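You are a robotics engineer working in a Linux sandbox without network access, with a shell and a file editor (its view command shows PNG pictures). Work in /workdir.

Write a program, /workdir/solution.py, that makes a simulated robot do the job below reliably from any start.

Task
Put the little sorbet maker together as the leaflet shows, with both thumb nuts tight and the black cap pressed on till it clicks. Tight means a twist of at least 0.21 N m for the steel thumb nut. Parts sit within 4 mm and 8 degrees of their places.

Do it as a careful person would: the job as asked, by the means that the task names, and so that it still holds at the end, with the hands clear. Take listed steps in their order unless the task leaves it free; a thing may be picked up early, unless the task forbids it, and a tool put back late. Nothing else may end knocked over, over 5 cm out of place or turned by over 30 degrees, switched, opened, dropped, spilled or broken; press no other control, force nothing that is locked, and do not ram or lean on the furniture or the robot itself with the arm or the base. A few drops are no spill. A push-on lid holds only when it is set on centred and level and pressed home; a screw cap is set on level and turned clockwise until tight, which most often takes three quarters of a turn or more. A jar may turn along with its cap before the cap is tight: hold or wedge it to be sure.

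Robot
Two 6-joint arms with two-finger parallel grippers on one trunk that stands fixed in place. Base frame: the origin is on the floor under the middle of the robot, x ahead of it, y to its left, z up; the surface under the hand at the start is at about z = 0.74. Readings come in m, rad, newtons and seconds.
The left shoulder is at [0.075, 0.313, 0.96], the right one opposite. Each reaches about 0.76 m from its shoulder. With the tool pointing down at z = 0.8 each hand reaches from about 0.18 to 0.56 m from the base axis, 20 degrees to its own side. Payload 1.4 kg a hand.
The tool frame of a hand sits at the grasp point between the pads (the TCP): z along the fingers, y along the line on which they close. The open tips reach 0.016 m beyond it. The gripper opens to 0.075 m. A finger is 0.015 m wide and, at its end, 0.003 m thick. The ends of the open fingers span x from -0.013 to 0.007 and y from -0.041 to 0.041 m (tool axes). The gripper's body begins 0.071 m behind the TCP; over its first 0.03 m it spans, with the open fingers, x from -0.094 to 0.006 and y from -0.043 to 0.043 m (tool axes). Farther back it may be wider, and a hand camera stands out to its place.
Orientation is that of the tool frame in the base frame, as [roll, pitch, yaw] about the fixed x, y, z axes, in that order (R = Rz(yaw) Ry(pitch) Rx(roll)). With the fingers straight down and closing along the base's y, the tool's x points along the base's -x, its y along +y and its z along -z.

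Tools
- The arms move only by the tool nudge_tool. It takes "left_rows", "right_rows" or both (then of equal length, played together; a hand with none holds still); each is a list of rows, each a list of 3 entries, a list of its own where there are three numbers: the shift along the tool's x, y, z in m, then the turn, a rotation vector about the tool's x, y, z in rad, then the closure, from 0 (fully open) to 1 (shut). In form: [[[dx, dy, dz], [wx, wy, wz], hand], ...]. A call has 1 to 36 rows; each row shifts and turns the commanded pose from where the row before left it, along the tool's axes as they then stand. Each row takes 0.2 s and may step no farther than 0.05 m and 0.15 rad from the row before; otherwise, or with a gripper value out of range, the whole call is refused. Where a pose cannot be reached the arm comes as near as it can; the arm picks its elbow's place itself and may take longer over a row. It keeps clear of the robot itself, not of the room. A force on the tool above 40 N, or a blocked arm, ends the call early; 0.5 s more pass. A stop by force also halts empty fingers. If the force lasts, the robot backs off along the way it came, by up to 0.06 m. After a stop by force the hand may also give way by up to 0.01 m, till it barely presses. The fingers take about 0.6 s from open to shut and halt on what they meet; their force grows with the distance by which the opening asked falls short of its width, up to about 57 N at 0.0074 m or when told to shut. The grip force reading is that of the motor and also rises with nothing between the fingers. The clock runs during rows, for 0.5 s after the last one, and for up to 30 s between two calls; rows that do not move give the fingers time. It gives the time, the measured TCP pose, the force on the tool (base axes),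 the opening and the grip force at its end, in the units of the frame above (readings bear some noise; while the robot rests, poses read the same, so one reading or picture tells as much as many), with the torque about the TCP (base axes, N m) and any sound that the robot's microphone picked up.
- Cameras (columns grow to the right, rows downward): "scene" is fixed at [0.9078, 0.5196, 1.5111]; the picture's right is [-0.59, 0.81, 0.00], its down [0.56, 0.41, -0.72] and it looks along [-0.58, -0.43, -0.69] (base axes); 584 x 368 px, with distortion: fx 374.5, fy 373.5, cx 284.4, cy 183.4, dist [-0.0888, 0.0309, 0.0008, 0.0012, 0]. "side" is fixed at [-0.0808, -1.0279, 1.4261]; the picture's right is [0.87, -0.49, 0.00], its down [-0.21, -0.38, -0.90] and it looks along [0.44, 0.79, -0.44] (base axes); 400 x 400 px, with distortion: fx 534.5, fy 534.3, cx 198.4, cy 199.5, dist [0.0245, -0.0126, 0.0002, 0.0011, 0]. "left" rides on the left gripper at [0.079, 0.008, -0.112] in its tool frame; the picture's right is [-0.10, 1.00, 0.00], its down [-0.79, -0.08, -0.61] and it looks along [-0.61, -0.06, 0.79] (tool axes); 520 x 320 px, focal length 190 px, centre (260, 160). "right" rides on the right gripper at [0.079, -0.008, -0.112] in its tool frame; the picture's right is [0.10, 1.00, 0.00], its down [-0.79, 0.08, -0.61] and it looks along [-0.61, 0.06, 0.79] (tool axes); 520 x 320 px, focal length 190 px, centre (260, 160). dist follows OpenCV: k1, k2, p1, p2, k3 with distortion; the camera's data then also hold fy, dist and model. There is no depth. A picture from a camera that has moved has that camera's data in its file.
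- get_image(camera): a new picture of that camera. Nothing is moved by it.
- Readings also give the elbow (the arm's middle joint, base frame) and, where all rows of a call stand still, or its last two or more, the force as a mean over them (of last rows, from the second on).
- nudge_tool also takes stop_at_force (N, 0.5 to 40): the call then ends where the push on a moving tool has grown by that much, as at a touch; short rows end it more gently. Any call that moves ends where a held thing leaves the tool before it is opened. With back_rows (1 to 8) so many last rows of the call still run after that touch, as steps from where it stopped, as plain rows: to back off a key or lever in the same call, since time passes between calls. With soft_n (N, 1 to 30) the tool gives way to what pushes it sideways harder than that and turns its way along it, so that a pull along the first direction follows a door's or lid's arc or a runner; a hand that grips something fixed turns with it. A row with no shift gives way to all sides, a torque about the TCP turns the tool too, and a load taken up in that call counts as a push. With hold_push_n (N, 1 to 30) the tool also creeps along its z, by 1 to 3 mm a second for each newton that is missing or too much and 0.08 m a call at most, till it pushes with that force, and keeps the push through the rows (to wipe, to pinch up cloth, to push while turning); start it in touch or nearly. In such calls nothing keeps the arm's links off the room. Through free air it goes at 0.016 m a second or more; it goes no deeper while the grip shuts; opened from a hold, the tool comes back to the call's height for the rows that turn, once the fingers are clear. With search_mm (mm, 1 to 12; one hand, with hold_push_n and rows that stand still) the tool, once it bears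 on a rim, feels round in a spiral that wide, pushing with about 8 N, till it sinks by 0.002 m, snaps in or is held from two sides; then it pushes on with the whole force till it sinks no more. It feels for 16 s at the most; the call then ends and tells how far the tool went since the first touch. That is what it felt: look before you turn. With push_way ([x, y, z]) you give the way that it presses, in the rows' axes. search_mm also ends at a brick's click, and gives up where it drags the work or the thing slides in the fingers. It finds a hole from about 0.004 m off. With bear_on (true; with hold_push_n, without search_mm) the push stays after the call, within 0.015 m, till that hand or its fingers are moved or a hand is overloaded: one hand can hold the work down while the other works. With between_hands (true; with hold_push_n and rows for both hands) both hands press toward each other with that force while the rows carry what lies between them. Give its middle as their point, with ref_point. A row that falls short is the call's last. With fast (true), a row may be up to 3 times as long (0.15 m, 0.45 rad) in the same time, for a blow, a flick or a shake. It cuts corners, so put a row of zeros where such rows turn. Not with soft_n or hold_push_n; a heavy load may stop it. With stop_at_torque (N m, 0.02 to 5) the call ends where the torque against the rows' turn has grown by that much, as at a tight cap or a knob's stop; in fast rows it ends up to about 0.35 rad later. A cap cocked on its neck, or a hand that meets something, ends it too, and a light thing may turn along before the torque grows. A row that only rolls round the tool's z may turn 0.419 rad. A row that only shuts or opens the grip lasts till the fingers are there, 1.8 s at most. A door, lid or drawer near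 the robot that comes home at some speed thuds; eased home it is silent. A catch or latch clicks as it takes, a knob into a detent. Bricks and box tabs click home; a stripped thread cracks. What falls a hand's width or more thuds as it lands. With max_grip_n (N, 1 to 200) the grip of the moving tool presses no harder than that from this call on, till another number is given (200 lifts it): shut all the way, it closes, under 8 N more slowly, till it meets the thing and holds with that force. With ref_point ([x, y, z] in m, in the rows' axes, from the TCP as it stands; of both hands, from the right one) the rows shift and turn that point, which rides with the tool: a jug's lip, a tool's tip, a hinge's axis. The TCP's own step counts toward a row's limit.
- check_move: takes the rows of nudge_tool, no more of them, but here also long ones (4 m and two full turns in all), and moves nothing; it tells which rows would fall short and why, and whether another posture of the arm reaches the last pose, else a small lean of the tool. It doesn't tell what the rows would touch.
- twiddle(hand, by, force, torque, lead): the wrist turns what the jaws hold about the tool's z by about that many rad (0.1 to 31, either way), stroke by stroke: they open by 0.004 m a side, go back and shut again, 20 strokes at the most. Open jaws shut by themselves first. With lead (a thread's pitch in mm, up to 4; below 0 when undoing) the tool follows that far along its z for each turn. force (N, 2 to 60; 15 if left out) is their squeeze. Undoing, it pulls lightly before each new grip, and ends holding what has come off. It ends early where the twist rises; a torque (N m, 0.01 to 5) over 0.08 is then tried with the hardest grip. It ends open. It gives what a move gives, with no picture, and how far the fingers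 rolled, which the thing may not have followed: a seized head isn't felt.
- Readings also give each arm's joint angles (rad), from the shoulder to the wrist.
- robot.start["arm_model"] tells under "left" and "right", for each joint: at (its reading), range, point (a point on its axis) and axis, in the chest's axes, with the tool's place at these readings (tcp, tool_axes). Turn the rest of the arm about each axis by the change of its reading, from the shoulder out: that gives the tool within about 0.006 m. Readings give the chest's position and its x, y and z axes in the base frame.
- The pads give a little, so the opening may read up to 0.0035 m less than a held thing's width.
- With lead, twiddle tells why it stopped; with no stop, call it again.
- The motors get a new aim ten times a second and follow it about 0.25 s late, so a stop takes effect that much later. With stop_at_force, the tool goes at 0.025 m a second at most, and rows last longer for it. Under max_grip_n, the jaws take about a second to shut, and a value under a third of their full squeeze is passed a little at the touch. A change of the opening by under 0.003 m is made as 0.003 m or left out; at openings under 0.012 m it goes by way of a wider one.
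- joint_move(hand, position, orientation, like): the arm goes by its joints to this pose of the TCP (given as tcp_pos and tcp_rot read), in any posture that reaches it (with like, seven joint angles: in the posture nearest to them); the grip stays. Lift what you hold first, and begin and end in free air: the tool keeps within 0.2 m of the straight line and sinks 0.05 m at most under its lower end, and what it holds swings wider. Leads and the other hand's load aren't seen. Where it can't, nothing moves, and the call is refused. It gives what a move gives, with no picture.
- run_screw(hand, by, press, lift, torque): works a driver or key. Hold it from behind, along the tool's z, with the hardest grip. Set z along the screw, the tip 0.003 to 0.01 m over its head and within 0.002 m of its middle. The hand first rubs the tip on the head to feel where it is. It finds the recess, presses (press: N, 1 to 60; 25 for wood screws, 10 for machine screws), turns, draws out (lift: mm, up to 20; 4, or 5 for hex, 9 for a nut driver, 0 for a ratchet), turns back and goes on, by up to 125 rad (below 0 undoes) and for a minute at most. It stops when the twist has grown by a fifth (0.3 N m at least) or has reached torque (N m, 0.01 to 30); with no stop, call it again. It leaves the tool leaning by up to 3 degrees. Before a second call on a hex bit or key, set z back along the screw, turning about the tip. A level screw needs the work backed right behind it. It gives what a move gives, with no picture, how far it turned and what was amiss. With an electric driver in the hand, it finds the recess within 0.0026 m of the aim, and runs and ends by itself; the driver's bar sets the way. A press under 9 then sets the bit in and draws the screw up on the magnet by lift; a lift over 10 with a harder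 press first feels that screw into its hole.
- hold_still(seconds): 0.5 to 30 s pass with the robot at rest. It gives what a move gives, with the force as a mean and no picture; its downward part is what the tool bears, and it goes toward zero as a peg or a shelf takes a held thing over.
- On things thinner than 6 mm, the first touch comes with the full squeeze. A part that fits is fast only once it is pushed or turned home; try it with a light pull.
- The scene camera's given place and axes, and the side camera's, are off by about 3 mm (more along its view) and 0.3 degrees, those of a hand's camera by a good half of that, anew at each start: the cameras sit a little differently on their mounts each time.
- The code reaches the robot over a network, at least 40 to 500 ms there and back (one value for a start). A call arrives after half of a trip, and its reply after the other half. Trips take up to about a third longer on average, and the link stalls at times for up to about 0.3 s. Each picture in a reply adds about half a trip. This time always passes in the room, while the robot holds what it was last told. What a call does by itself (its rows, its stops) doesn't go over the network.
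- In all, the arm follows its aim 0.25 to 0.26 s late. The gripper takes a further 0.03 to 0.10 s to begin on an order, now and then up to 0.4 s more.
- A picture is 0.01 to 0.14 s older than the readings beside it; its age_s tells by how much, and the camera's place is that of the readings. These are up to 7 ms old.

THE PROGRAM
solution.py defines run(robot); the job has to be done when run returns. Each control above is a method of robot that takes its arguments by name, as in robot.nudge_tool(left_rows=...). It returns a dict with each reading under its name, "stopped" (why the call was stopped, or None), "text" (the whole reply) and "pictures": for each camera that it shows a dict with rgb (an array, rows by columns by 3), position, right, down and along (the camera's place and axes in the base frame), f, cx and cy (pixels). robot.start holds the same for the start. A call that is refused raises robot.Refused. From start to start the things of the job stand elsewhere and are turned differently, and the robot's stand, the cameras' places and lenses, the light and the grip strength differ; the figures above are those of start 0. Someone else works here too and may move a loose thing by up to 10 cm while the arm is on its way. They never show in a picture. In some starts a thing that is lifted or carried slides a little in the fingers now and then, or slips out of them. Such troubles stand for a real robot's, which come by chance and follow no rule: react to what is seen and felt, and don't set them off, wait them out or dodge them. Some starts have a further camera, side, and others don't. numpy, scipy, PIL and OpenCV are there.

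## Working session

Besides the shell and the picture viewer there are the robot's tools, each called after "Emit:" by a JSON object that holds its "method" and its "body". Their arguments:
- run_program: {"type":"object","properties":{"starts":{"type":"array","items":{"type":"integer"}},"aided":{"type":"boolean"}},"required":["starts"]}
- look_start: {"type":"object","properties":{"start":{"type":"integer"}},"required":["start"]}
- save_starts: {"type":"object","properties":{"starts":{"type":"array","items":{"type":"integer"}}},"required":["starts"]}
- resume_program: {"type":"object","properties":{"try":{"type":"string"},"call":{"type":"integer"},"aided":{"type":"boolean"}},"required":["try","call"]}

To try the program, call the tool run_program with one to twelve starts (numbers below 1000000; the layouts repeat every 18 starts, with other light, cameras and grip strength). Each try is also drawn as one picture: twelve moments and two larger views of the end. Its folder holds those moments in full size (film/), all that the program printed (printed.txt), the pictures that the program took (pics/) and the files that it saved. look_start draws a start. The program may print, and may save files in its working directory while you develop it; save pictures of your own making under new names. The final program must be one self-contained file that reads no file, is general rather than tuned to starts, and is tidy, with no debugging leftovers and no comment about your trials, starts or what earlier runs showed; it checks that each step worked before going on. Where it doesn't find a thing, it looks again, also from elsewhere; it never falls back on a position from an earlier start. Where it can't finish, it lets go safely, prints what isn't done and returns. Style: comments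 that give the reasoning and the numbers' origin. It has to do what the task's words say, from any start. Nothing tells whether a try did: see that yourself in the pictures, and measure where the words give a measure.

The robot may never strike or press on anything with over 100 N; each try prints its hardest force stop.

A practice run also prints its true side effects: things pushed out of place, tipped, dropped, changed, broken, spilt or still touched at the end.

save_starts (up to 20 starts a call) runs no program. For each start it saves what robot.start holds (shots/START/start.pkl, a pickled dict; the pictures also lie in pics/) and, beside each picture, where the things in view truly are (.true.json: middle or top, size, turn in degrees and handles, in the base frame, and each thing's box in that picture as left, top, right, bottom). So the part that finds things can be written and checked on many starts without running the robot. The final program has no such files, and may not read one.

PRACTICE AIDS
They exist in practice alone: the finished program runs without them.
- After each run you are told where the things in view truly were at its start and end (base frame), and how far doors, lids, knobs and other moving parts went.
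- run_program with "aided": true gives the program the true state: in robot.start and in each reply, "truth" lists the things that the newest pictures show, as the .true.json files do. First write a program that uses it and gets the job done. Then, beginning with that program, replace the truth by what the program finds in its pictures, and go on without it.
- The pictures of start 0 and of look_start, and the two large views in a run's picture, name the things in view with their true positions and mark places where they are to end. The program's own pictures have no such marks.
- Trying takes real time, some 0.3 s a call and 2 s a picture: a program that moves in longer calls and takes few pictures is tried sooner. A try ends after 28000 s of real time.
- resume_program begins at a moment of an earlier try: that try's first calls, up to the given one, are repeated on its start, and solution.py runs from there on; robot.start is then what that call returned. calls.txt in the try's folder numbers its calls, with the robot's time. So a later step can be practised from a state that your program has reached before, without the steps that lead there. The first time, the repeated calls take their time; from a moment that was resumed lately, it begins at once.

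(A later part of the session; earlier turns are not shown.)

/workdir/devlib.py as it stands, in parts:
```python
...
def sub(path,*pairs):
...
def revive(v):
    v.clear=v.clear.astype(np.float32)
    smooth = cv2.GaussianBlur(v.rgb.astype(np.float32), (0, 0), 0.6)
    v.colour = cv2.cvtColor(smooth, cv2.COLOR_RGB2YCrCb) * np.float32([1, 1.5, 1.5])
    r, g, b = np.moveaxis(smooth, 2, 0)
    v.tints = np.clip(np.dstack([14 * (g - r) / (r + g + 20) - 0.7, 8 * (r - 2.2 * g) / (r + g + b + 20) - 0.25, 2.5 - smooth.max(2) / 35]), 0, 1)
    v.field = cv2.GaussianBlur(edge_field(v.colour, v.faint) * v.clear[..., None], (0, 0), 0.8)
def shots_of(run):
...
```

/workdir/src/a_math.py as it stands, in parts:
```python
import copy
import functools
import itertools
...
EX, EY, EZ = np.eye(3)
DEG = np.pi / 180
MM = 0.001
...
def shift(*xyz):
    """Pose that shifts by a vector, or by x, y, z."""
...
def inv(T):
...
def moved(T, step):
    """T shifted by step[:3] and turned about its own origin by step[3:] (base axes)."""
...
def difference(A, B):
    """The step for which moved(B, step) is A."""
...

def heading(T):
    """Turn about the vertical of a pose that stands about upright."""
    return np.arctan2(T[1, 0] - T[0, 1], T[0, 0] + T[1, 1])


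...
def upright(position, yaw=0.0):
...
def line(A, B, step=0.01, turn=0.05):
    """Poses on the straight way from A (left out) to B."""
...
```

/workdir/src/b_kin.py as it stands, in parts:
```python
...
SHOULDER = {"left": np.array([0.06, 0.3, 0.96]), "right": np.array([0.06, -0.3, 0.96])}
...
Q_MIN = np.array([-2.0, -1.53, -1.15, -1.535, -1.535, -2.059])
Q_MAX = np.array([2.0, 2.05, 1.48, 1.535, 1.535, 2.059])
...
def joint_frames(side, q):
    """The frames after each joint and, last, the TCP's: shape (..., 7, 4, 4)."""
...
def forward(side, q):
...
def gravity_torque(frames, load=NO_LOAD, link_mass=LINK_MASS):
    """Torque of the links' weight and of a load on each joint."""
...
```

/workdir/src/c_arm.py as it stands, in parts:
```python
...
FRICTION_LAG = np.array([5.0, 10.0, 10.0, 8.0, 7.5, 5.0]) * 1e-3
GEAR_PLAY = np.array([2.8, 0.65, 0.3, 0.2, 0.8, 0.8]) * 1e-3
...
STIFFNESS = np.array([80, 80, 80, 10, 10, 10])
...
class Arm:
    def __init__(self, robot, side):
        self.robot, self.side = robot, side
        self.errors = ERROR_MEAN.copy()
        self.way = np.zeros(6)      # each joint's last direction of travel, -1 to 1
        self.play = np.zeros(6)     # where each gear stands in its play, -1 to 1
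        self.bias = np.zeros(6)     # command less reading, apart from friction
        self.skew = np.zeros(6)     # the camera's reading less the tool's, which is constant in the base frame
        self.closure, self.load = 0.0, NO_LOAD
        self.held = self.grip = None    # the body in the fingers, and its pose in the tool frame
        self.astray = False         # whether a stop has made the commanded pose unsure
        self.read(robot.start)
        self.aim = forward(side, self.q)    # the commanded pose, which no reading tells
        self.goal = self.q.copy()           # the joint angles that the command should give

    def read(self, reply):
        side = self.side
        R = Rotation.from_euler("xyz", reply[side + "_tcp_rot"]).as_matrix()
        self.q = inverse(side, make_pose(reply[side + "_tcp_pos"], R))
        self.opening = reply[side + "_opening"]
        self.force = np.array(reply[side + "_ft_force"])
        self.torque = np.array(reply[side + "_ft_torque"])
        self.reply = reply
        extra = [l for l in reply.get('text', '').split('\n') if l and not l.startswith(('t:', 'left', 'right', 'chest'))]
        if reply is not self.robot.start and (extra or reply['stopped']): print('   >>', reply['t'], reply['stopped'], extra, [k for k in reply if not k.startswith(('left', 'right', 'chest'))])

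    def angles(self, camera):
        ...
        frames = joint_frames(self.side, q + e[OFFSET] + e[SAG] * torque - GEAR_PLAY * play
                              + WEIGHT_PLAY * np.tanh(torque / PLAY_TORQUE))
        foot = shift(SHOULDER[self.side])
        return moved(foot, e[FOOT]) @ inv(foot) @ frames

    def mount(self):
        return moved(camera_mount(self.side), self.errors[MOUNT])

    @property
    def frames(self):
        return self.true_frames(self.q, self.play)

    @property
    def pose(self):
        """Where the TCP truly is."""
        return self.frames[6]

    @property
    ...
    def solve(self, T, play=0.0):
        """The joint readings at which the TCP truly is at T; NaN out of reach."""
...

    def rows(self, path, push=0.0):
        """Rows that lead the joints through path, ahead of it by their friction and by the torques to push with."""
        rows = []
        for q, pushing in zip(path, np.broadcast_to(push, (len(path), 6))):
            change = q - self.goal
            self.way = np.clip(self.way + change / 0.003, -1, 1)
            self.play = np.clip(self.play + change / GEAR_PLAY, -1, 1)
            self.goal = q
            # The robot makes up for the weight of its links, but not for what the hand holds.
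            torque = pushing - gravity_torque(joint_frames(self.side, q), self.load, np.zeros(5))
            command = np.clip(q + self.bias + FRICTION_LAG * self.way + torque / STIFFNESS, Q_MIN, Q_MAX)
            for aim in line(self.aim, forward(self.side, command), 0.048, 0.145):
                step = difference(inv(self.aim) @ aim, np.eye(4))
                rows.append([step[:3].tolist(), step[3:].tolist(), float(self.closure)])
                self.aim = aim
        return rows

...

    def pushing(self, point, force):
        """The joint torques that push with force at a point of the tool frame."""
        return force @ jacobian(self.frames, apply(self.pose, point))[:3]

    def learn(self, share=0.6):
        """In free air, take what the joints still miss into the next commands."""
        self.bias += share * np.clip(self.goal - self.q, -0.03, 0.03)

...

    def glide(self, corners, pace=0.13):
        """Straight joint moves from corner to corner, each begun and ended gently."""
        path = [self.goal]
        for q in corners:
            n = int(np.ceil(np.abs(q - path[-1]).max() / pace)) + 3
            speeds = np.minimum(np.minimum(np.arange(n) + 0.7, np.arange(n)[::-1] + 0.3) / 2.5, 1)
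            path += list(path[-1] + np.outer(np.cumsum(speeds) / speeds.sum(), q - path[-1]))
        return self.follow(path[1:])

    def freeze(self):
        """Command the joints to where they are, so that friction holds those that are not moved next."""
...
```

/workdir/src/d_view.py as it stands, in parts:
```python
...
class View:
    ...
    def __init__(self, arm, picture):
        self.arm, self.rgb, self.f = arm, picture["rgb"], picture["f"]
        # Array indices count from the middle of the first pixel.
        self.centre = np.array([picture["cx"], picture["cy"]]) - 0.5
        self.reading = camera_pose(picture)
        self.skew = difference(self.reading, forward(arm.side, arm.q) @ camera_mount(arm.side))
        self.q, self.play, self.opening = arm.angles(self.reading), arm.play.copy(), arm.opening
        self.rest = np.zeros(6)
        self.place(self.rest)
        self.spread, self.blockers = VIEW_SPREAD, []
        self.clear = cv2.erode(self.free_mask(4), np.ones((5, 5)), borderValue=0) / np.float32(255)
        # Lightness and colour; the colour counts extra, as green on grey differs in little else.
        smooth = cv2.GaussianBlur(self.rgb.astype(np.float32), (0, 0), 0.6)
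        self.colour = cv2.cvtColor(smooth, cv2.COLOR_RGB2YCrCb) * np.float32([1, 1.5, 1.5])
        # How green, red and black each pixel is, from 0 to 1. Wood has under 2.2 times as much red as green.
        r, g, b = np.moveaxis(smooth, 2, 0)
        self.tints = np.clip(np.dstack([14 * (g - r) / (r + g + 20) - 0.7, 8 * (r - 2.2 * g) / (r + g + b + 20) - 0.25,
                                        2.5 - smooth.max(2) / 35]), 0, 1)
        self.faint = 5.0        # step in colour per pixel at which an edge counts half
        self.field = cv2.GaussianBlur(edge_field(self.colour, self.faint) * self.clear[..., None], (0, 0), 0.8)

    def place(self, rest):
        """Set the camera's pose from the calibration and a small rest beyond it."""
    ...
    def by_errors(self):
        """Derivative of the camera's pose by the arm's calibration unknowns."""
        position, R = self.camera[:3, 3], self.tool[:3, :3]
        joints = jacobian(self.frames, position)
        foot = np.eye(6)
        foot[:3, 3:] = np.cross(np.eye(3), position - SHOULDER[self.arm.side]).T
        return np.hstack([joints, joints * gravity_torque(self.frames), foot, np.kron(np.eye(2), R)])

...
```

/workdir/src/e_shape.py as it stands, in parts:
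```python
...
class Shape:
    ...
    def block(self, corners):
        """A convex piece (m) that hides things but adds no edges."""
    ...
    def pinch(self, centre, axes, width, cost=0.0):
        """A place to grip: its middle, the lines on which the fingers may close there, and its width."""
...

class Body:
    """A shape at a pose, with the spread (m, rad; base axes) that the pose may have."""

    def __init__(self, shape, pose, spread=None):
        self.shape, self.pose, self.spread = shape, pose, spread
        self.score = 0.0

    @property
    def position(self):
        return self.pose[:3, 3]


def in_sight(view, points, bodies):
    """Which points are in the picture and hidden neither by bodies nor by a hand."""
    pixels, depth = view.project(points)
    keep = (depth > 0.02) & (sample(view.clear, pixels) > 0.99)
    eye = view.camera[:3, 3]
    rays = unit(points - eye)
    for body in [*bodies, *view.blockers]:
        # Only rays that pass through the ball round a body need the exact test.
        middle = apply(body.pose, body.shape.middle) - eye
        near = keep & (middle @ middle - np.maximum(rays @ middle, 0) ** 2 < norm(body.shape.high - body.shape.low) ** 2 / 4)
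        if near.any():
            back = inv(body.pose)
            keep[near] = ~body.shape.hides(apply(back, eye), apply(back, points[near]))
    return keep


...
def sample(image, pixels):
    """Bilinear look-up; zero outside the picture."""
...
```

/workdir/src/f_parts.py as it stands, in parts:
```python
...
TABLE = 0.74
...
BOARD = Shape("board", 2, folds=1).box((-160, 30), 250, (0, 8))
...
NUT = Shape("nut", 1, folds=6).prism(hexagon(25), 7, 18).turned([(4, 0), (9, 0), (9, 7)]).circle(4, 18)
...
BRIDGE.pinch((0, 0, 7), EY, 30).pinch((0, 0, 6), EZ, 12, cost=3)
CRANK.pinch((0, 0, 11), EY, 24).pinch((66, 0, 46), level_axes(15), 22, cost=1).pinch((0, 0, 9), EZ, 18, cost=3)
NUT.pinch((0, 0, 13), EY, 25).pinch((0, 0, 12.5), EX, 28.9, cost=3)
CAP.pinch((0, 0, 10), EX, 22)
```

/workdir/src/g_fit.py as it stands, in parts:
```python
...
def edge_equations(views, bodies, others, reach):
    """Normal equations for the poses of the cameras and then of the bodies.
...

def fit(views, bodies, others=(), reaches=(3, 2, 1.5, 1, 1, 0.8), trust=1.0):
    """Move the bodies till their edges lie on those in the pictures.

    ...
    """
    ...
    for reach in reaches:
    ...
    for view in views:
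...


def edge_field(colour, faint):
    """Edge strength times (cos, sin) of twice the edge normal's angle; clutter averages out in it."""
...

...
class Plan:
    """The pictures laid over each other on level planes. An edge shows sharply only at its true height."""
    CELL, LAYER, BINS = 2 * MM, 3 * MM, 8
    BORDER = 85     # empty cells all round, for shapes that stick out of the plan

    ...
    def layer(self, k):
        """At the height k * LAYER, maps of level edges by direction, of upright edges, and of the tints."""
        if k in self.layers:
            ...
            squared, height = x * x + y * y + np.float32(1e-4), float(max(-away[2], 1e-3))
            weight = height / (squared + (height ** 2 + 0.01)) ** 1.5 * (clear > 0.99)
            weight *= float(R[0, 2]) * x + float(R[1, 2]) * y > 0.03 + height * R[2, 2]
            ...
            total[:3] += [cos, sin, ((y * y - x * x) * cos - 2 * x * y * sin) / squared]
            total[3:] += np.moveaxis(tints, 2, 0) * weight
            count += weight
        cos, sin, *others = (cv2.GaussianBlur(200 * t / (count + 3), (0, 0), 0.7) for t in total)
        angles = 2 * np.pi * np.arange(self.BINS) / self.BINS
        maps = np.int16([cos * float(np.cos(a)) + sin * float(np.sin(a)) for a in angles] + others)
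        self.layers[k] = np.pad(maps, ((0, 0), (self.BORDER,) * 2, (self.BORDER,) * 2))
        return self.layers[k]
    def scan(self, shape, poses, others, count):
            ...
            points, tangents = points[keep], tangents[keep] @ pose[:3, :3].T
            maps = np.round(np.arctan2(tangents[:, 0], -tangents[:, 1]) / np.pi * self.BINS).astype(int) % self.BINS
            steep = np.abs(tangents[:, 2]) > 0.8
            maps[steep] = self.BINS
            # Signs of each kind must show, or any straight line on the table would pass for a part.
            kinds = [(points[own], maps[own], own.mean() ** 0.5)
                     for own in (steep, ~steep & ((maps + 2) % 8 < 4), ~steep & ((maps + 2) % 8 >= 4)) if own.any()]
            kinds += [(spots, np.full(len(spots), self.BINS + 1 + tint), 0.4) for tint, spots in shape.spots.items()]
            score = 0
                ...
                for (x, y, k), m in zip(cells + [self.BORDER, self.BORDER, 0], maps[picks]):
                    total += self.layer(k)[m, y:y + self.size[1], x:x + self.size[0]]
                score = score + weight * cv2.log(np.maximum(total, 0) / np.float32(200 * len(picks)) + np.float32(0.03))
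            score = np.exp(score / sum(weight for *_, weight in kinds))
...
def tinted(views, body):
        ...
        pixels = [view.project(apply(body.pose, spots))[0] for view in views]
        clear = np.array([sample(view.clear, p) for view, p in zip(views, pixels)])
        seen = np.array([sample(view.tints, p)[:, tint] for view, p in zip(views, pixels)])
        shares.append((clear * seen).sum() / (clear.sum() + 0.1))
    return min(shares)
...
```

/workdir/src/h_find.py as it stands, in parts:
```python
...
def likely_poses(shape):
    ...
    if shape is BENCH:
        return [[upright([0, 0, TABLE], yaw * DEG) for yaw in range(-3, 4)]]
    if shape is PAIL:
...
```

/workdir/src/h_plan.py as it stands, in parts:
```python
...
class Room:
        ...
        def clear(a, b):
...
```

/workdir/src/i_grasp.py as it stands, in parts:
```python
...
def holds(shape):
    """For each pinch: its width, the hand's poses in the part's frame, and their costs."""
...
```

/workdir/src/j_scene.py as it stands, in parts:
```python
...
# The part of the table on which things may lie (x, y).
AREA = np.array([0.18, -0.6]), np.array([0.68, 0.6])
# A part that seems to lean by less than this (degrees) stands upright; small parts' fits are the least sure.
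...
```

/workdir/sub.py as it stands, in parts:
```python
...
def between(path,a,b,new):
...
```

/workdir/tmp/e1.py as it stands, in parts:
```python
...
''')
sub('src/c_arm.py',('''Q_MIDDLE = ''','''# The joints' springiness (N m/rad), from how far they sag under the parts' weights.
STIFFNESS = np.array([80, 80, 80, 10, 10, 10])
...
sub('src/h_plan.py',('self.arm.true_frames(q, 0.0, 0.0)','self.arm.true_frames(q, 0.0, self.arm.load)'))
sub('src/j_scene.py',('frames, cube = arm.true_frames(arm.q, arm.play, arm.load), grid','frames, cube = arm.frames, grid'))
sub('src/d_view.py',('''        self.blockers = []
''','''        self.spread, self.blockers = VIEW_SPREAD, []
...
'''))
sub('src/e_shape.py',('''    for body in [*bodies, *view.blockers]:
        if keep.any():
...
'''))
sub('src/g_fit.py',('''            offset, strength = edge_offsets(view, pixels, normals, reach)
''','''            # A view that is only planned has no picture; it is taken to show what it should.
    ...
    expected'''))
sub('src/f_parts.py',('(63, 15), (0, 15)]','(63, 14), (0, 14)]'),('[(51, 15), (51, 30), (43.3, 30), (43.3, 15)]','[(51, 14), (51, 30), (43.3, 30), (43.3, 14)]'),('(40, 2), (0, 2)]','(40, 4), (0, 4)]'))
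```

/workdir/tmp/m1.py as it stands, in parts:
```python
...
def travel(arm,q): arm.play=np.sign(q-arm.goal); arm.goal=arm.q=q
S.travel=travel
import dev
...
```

```bash
cd /workdir; rm -rf src_bak1; cp -r src src_bak1; python3 - <<'E'
from sub import *
# ---- arm
between('src/c_arm.py','    def rows(self, path','    def pushing(self','''    def command(self, q, push=0.0):
        """The pose to ask for, so that the joints come to rest at q and push with these torques."""
        # The robot makes up for the weight of its links, but not for what the hand holds.
        torque = push - gravity_torque(joint_frames(self.side, q), self.load, np.zeros(5))
        return forward(self.side, np.clip(q + self.bias + FRICTION_LAG * self.way + torque / STIFFNESS, Q_MIN, Q_MAX))

    def rows(self, path, push=0.0):
        """Rows that lead the joints through path."""
        rows = []
        for q, pushing in zip(path, np.broadcast_to(push, (len(path), 6))):
            change = q - self.goal
            self.way = np.clip(self.way + change / 0.003, -1, 1)
            self.play = np.clip(self.play + change / GEAR_PLAY, -1, 1)
            self.goal = q
            for aim in line(self.aim, self.command(q, pushing), 0.048, 0.145):
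                # The robot rounds the rows; rounded here already, they add up to a known pose.
                step = difference(inv(self.aim) @ aim, np.eye(4))
                step = np.r_[step[:3].round(4), step[3:].round(3)]
                rows.append([step[:3].tolist(), step[3:].tolist(), float(self.closure)])
                self.aim = self.aim @ moved(np.eye(4), step)
        return rows

    def play_rows(self, rows, **options):
        """Returns why the rows were stopped early, if they were."""
        for first in range(0, len(rows), 36):
            self.read(self.robot.nudge_tool(**{self.side + "_rows": rows[first:first + 36]}, **options))
            if stopped := self.reply["stopped"]:
                self.relax()
                return stopped
        return None

    def follow(self, path, push=0.0, **options):
        """Play a joint path, 0.2 s a point."""
        return self.play_rows(self.rows(path, push), **options)

    def relax(self):
        """Command the hand to where it is; after a stop the robot has changed the command in a way of its own."""
        self.freeze()
        self.aim = self.command(self.goal)
        self.resync()

''')
between('src/c_arm.py','    def learn(self','    def glide','''    def learn(self):
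        """In free air, take a little of what the joints still miss into the next commands; most of it is chance."""
        self.bias += 0.1 * np.clip(self.goal - self.q, -0.015, 0.015)

    def resync(self):
        """Make sure of the commanded pose: unlike the rows, joint_move takes it as a whole."""
        angles = Rotation.from_matrix(self.aim[:3, :3]).as_euler("xyz")
        with contextlib.suppress(self.robot.Refused):
            self.read(self.robot.joint_move(hand=self.side, position=self.aim[:3, 3].tolist(),
                                            orientation=angles.tolist(), like=self.reply[self.side + "_joint angles"]))

''')
sub('src/c_arm.py',('        self.astray = False         # whether a stop has made the commanded pose unsure\n',''),
("""'chest'))]
""","""'chest'))]  #dbg
"""),("""if not k.startswith(('left', 'right', 'chest'))])
""","""if not k.startswith(('left', 'right', 'chest', 'stopped', 'text', 't', 'pictures', 'real'))])  #dbg
"""))
sub('src/a_math.py',('import copy\n','import contextlib\nimport copy\n'),
('''def heading(T):''','''def carried(lever):
    """How a step of a pose shifts and turns another that is fixed to it, lever away (6x6)."""
    return np.block([[np.eye(3), np.cross(np.eye(3), lever).T], [np.zeros((3, 3)), np.eye(3)]])


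def heading(T):'''))
sub('src/d_view.py',('''        foot = np.eye(6)
        foot[:3, 3:] = np.cross(np.eye(3), position - SHOULDER[self.arm.side]).T
''','''        foot = carried(position - SHOULDER[self.arm.side])
'''),
('borderValue=0) / np.float32(255)','borderValue=0)'),
('''        # How green, red and black each pixel is, from 0 to 1.''','''        # How green, red and black each pixel is, up to 255.'''),
('''        self.tints = np.clip(np.dstack([14 * (g - r) / (r + g + 20) - 0.7, 8 * (r - 2.2 * g) / (r + g + b + 20) - 0.25,
                                        2.5 - smooth.max(2) / 35]), 0, 1)
''','''        tints = 14 * (g - r) / (r + g + 20) - 0.7, 8 * (r - 2.2 * g) / (r + g + b + 20) - 0.25, 2.5 - smooth.max(2) / 35
        self.tints = np.uint8(255 * np.clip(np.dstack(tints), 0, 1))
'''),
('self.faint) * self.clear[..., None], (0, 0), 0.8)','self.faint) * (self.clear > 0)[..., None], (0, 0), 0.8)'))
sub('src/e_shape.py',('(sample(view.clear, pixels) > 0.99)','(sample(view.clear, pixels) > 252)'))
between('src/e_shape.py','class Body:','    @property\n    def position','''class Body:
    """A shape at a pose.

    For a fit it also has the pose at which it is expected (in the frame of its base, if it rides
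    on one) and the spread (m, rad; base axes) that it may have about that.
    """

    def __init__(self, shape, pose, spread=None, expected=None, base=None):
        self.shape, self.pose, self.spread = shape, pose, spread
        self.expected, self.base = pose if expected is None else expected, base
        self.score = self.seen = 0.0

''')
between('src/g_fit.py','def fit(views','def edge_field','''def prior_equations(views, bodies, rests):
    """Normal equations that hold the cameras and the bodies to where they are expected."""
    J, misses = np.eye(6 * (len(views) + len(bodies))), list(rests)
    for i, body in enumerate(bodies, len(views)):
        misses.append(difference(body.pose, body.base.pose @ body.expected if body.base else body.expected))
        if body.base:
            k = len(views) + bodies.index(body.base)
            J[6 * i:6 * i + 6, 6 * k:6 * k + 6] = -carried(body.position - body.base.position)
    weighted = J.T / np.concatenate([item.spread for item in (*views, *bodies)]) ** 2
    return weighted @ J, weighted @ np.concatenate(misses)


def fit(views, bodies, others=(), reaches=(3, 2, 1.5, 1, 1, 0.8), trust=1.0):
    """Move the bodies till their edges, which count by trust, lie on those in the pictures.

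    The cameras may give a little too; returns their poses.
    """
    rests = np.zeros((len(views), 6))
    for reach in reaches:
        (H, g), (stiffness, pull) = edge_equations(views, bodies, others, reach), prior_equations(views, bodies, rests)
        steps = -np.linalg.solve(trust * H + stiffness, trust * g + pull).reshape(-1, 6)
        rests += steps[:len(views)]
        for view, rest in zip(views, rests):
            view.place(view.rest + rest)
        for body, step in zip(bodies, steps[len(views):]):
            body.pose = moved(body.pose, step)
    cameras = [view.camera for view in views]
    for view in views:
        view.place(view.rest)
    return cameras


''')
sub('src/g_fit.py',('''    CELL, LAYER, BINS = 2 * MM, 3 * MM, 8
    BORDER = 85 ''','''    CELL, LAYER = 2 * MM, 3 * MM
    BORDER = 65 '''),
('''maps of level edges by direction, of upright edges, and of the tints."""''','''maps (per cent) of level edges in 4 directions, of upright edges and of the tints.

        An edge that runs square to a map's direction counts below zero in it.
        """'''),
('(clear > 0.99)','(clear > 252)'),
('np.moveaxis(tints, 2, 0) * weight','np.moveaxis(tints, 2, 0) * (weight / 255)'),
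('cv2.GaussianBlur(200 * t','cv2.GaussianBlur(100 * t'),
('''        angles = 2 * np.pi * np.arange(self.BINS) / self.BINS
        maps = np.int16([cos * float(np.cos(a)) + sin * float(np.sin(a)) for a in angles] + others)
''','''        maps = np.int8(np.round([cos, 0.707 * (cos + sin), sin, 0.707 * (sin - cos), *others]))
'''),
('''            maps = np.round(np.arctan2(tangents[:, 0], -tangents[:, 1]) / np.pi * self.BINS).astype(int) % self.BINS
            steep = np.abs(tangents[:, 2]) > 0.8
            maps[steep] = self.BINS
''','''            # Directions 4 to 7 are square to 0 to 3; then come upright edges and the tints.
            steep = np.abs(tangents[:, 2]) > 0.8
            maps = np.where(steep, 8, np.round(np.arctan2(tangents[:, 0], -tangents[:, 1]) / np.pi * 8).astype(int) % 8)
'''),
('np.full(len(spots), self.BINS + 1 + tint)','np.full(len(spots), 9 + tint)'),
('''                    total += self.layer(k)[m, y:y + self.size[1], x:x + self.size[0]]
''','''                    window = self.layer(k)[m - 4 * (m >= 4), y:y + self.size[1], x:x + self.size[0]]
                    (np.subtract if 4 <= m < 8 else np.add)(total, window, out=total)
'''),
('np.float32(200 * len(picks))','np.float32(100 * len(picks))'),
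('''        clear = np.array([sample(view.clear, p) for view, p in zip(views, pixels)])
        seen = np.array([sample(view.tints, p)[:, tint] for view, p in zip(views, pixels)])
''','''        clear = np.array([sample(view.clear, p) for view, p in zip(views, pixels)]) / 255
        seen = np.array([sample(view.tints, p)[:, tint] for view, p in zip(views, pixels)]) / 255
'''))
sub('src/h_find.py',("return [[upright([0, 0, TABLE], yaw * DEG) for yaw in range(-3, 4)]]","return [[upright([0, 0, TABLE], yaw * DEG) @ shift(-BOARD.middle * [1, 1, 0]) for yaw in range(-3, 4)]]"))
sub('src/f_parts.py',("cost=1).pinch((0, 0, 9), EZ, 18, cost=3)","cost=6).pinch((0, 0, 9), EZ, 18, cost=6)"),
("NUT.pinch((0, 0, 13), EY, 25).pinch((0, 0, 12.5), EX, 28.9, cost=3)","""# On the corners that the pictures show of a nut the fingers close to 25 mm and hold flat; on its sides, only to 28.
NUT.pinch((0, 0, 13), EX, 28.9).pinch((0, 0, 12.5), EY, 28.9, cost=3)"""))
sub('src/j_scene.py',('AREA = np.array([0.18, -0.6]), np.array([0.68, 0.6])','AREA = np.array([0.19, -0.6]), np.array([0.66, 0.6])'))
sub('devlib.py',("""    v.clear=v.clear.astype(np.float32)
""",""),("v.tints = np.clip(np.dstack([14 * (g - r) / (r + g + 20) - 0.7, 8 * (r - 2.2 * g) / (r + g + b + 20) - 0.25, 2.5 - smooth.max(2) / 35]), 0, 1)","v.tints = np.uint8(255*np.clip(np.dstack([14 * (g - r) / (r + g + 20) - 0.7, 8 * (r - 2.2 * g) / (r + g + b + 20) - 0.25, 2.5 - smooth.max(2) / 35]), 0, 1))"),
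("v.faint) * v.clear[..., None]","v.faint) * (v.clear>0)[..., None]"),("    smooth = cv2.Gauss","    v.clear=np.uint8(v.clear>0)*np.uint8(255)\n    smooth = cv2.Gauss"))
E
sed -i 's/^S.travel=travel/S.travel=travel\nfor a in S.arms: a.resync=lambda: None/' tmp/m1.py; python3 tmp/m1.py 018_start7 | cut -c1-150 | head -26
```

```text
(103, 103)
calibrate  5.6 (233, 248)
find bench 2.6 (242, 248)
find pail 13.9 (373, 372)
find can 1.5 (373, 372)
find lid 1.7 (373, 372)
find dasher 3.1 (373, 372)
level  2.2 (374, 374)
find bridge 5.6 (320, 374)
find crank 6.6 (320, 374)
find cap 0.9 (320, 374)
find nut 1.2 (320, 374)
find nut 1.3 (320, 374)
bench [0.521  0.3285 0.7403] 0 0 0.58
pail [0.4661 0.0603 0.7392] 87 0 0.71
can [ 0.5057 -0.1749  0.7402] -2 0 0.59
lid [0.2881 0.0368 0.7403] 0 0 0.82
dasher [ 0.3524 -0.2197  0.74  ] 116 0 0.63
bridge [0.5207 0.3285 0.7586] 90 0 0.76
crank [0.3014 0.2698 0.742 ] -92 9 0.69
cap [0.3041 0.1373 0.7393] 0 0 0.74
nut [0.3187 0.4096 0.7402] 46 0 0.72
nut [0.4713 0.3387 0.7479] 43 0 0.7
Mon Dec 28 04:19:32 2026    tmp/prof

         10741743 function calls (10728993 primitive calls) in 38.841 seconds
```

```bash
cd /workdir && ls && wc -l src/*.py && cat build.sh
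```

```text
__pycache__
ba0.py
base.py
build.sh
dev.py
devlib.py
fit0.py
kin.py
mont.py
pics
rec.py
runs
shots
solution.py
src
src_bak1
start0
sub.py
t1.py
t2.py
t3.py
t4.py
t5.py
t6.py
t7.py
t8.py
tmp
up.py
   111 src/a_math.py
    74 src/b_kin.py
   171 src/c_arm.py
   231 src/d_view.py
   203 src/e_shape.py
    85 src/f_parts.py
   224 src/g_fit.py
    67 src/h_find.py
   117 src/h_plan.py
   127 src/i_grasp.py
   198 src/j_scene.py
   419 src/k_job.py
  2027 total
#!/bin/bash
# build.sh mains... : solution.py = src/*.py + mains
cat src/*.py "$@" > solution.py; python3 -m py_compile solution.py
```

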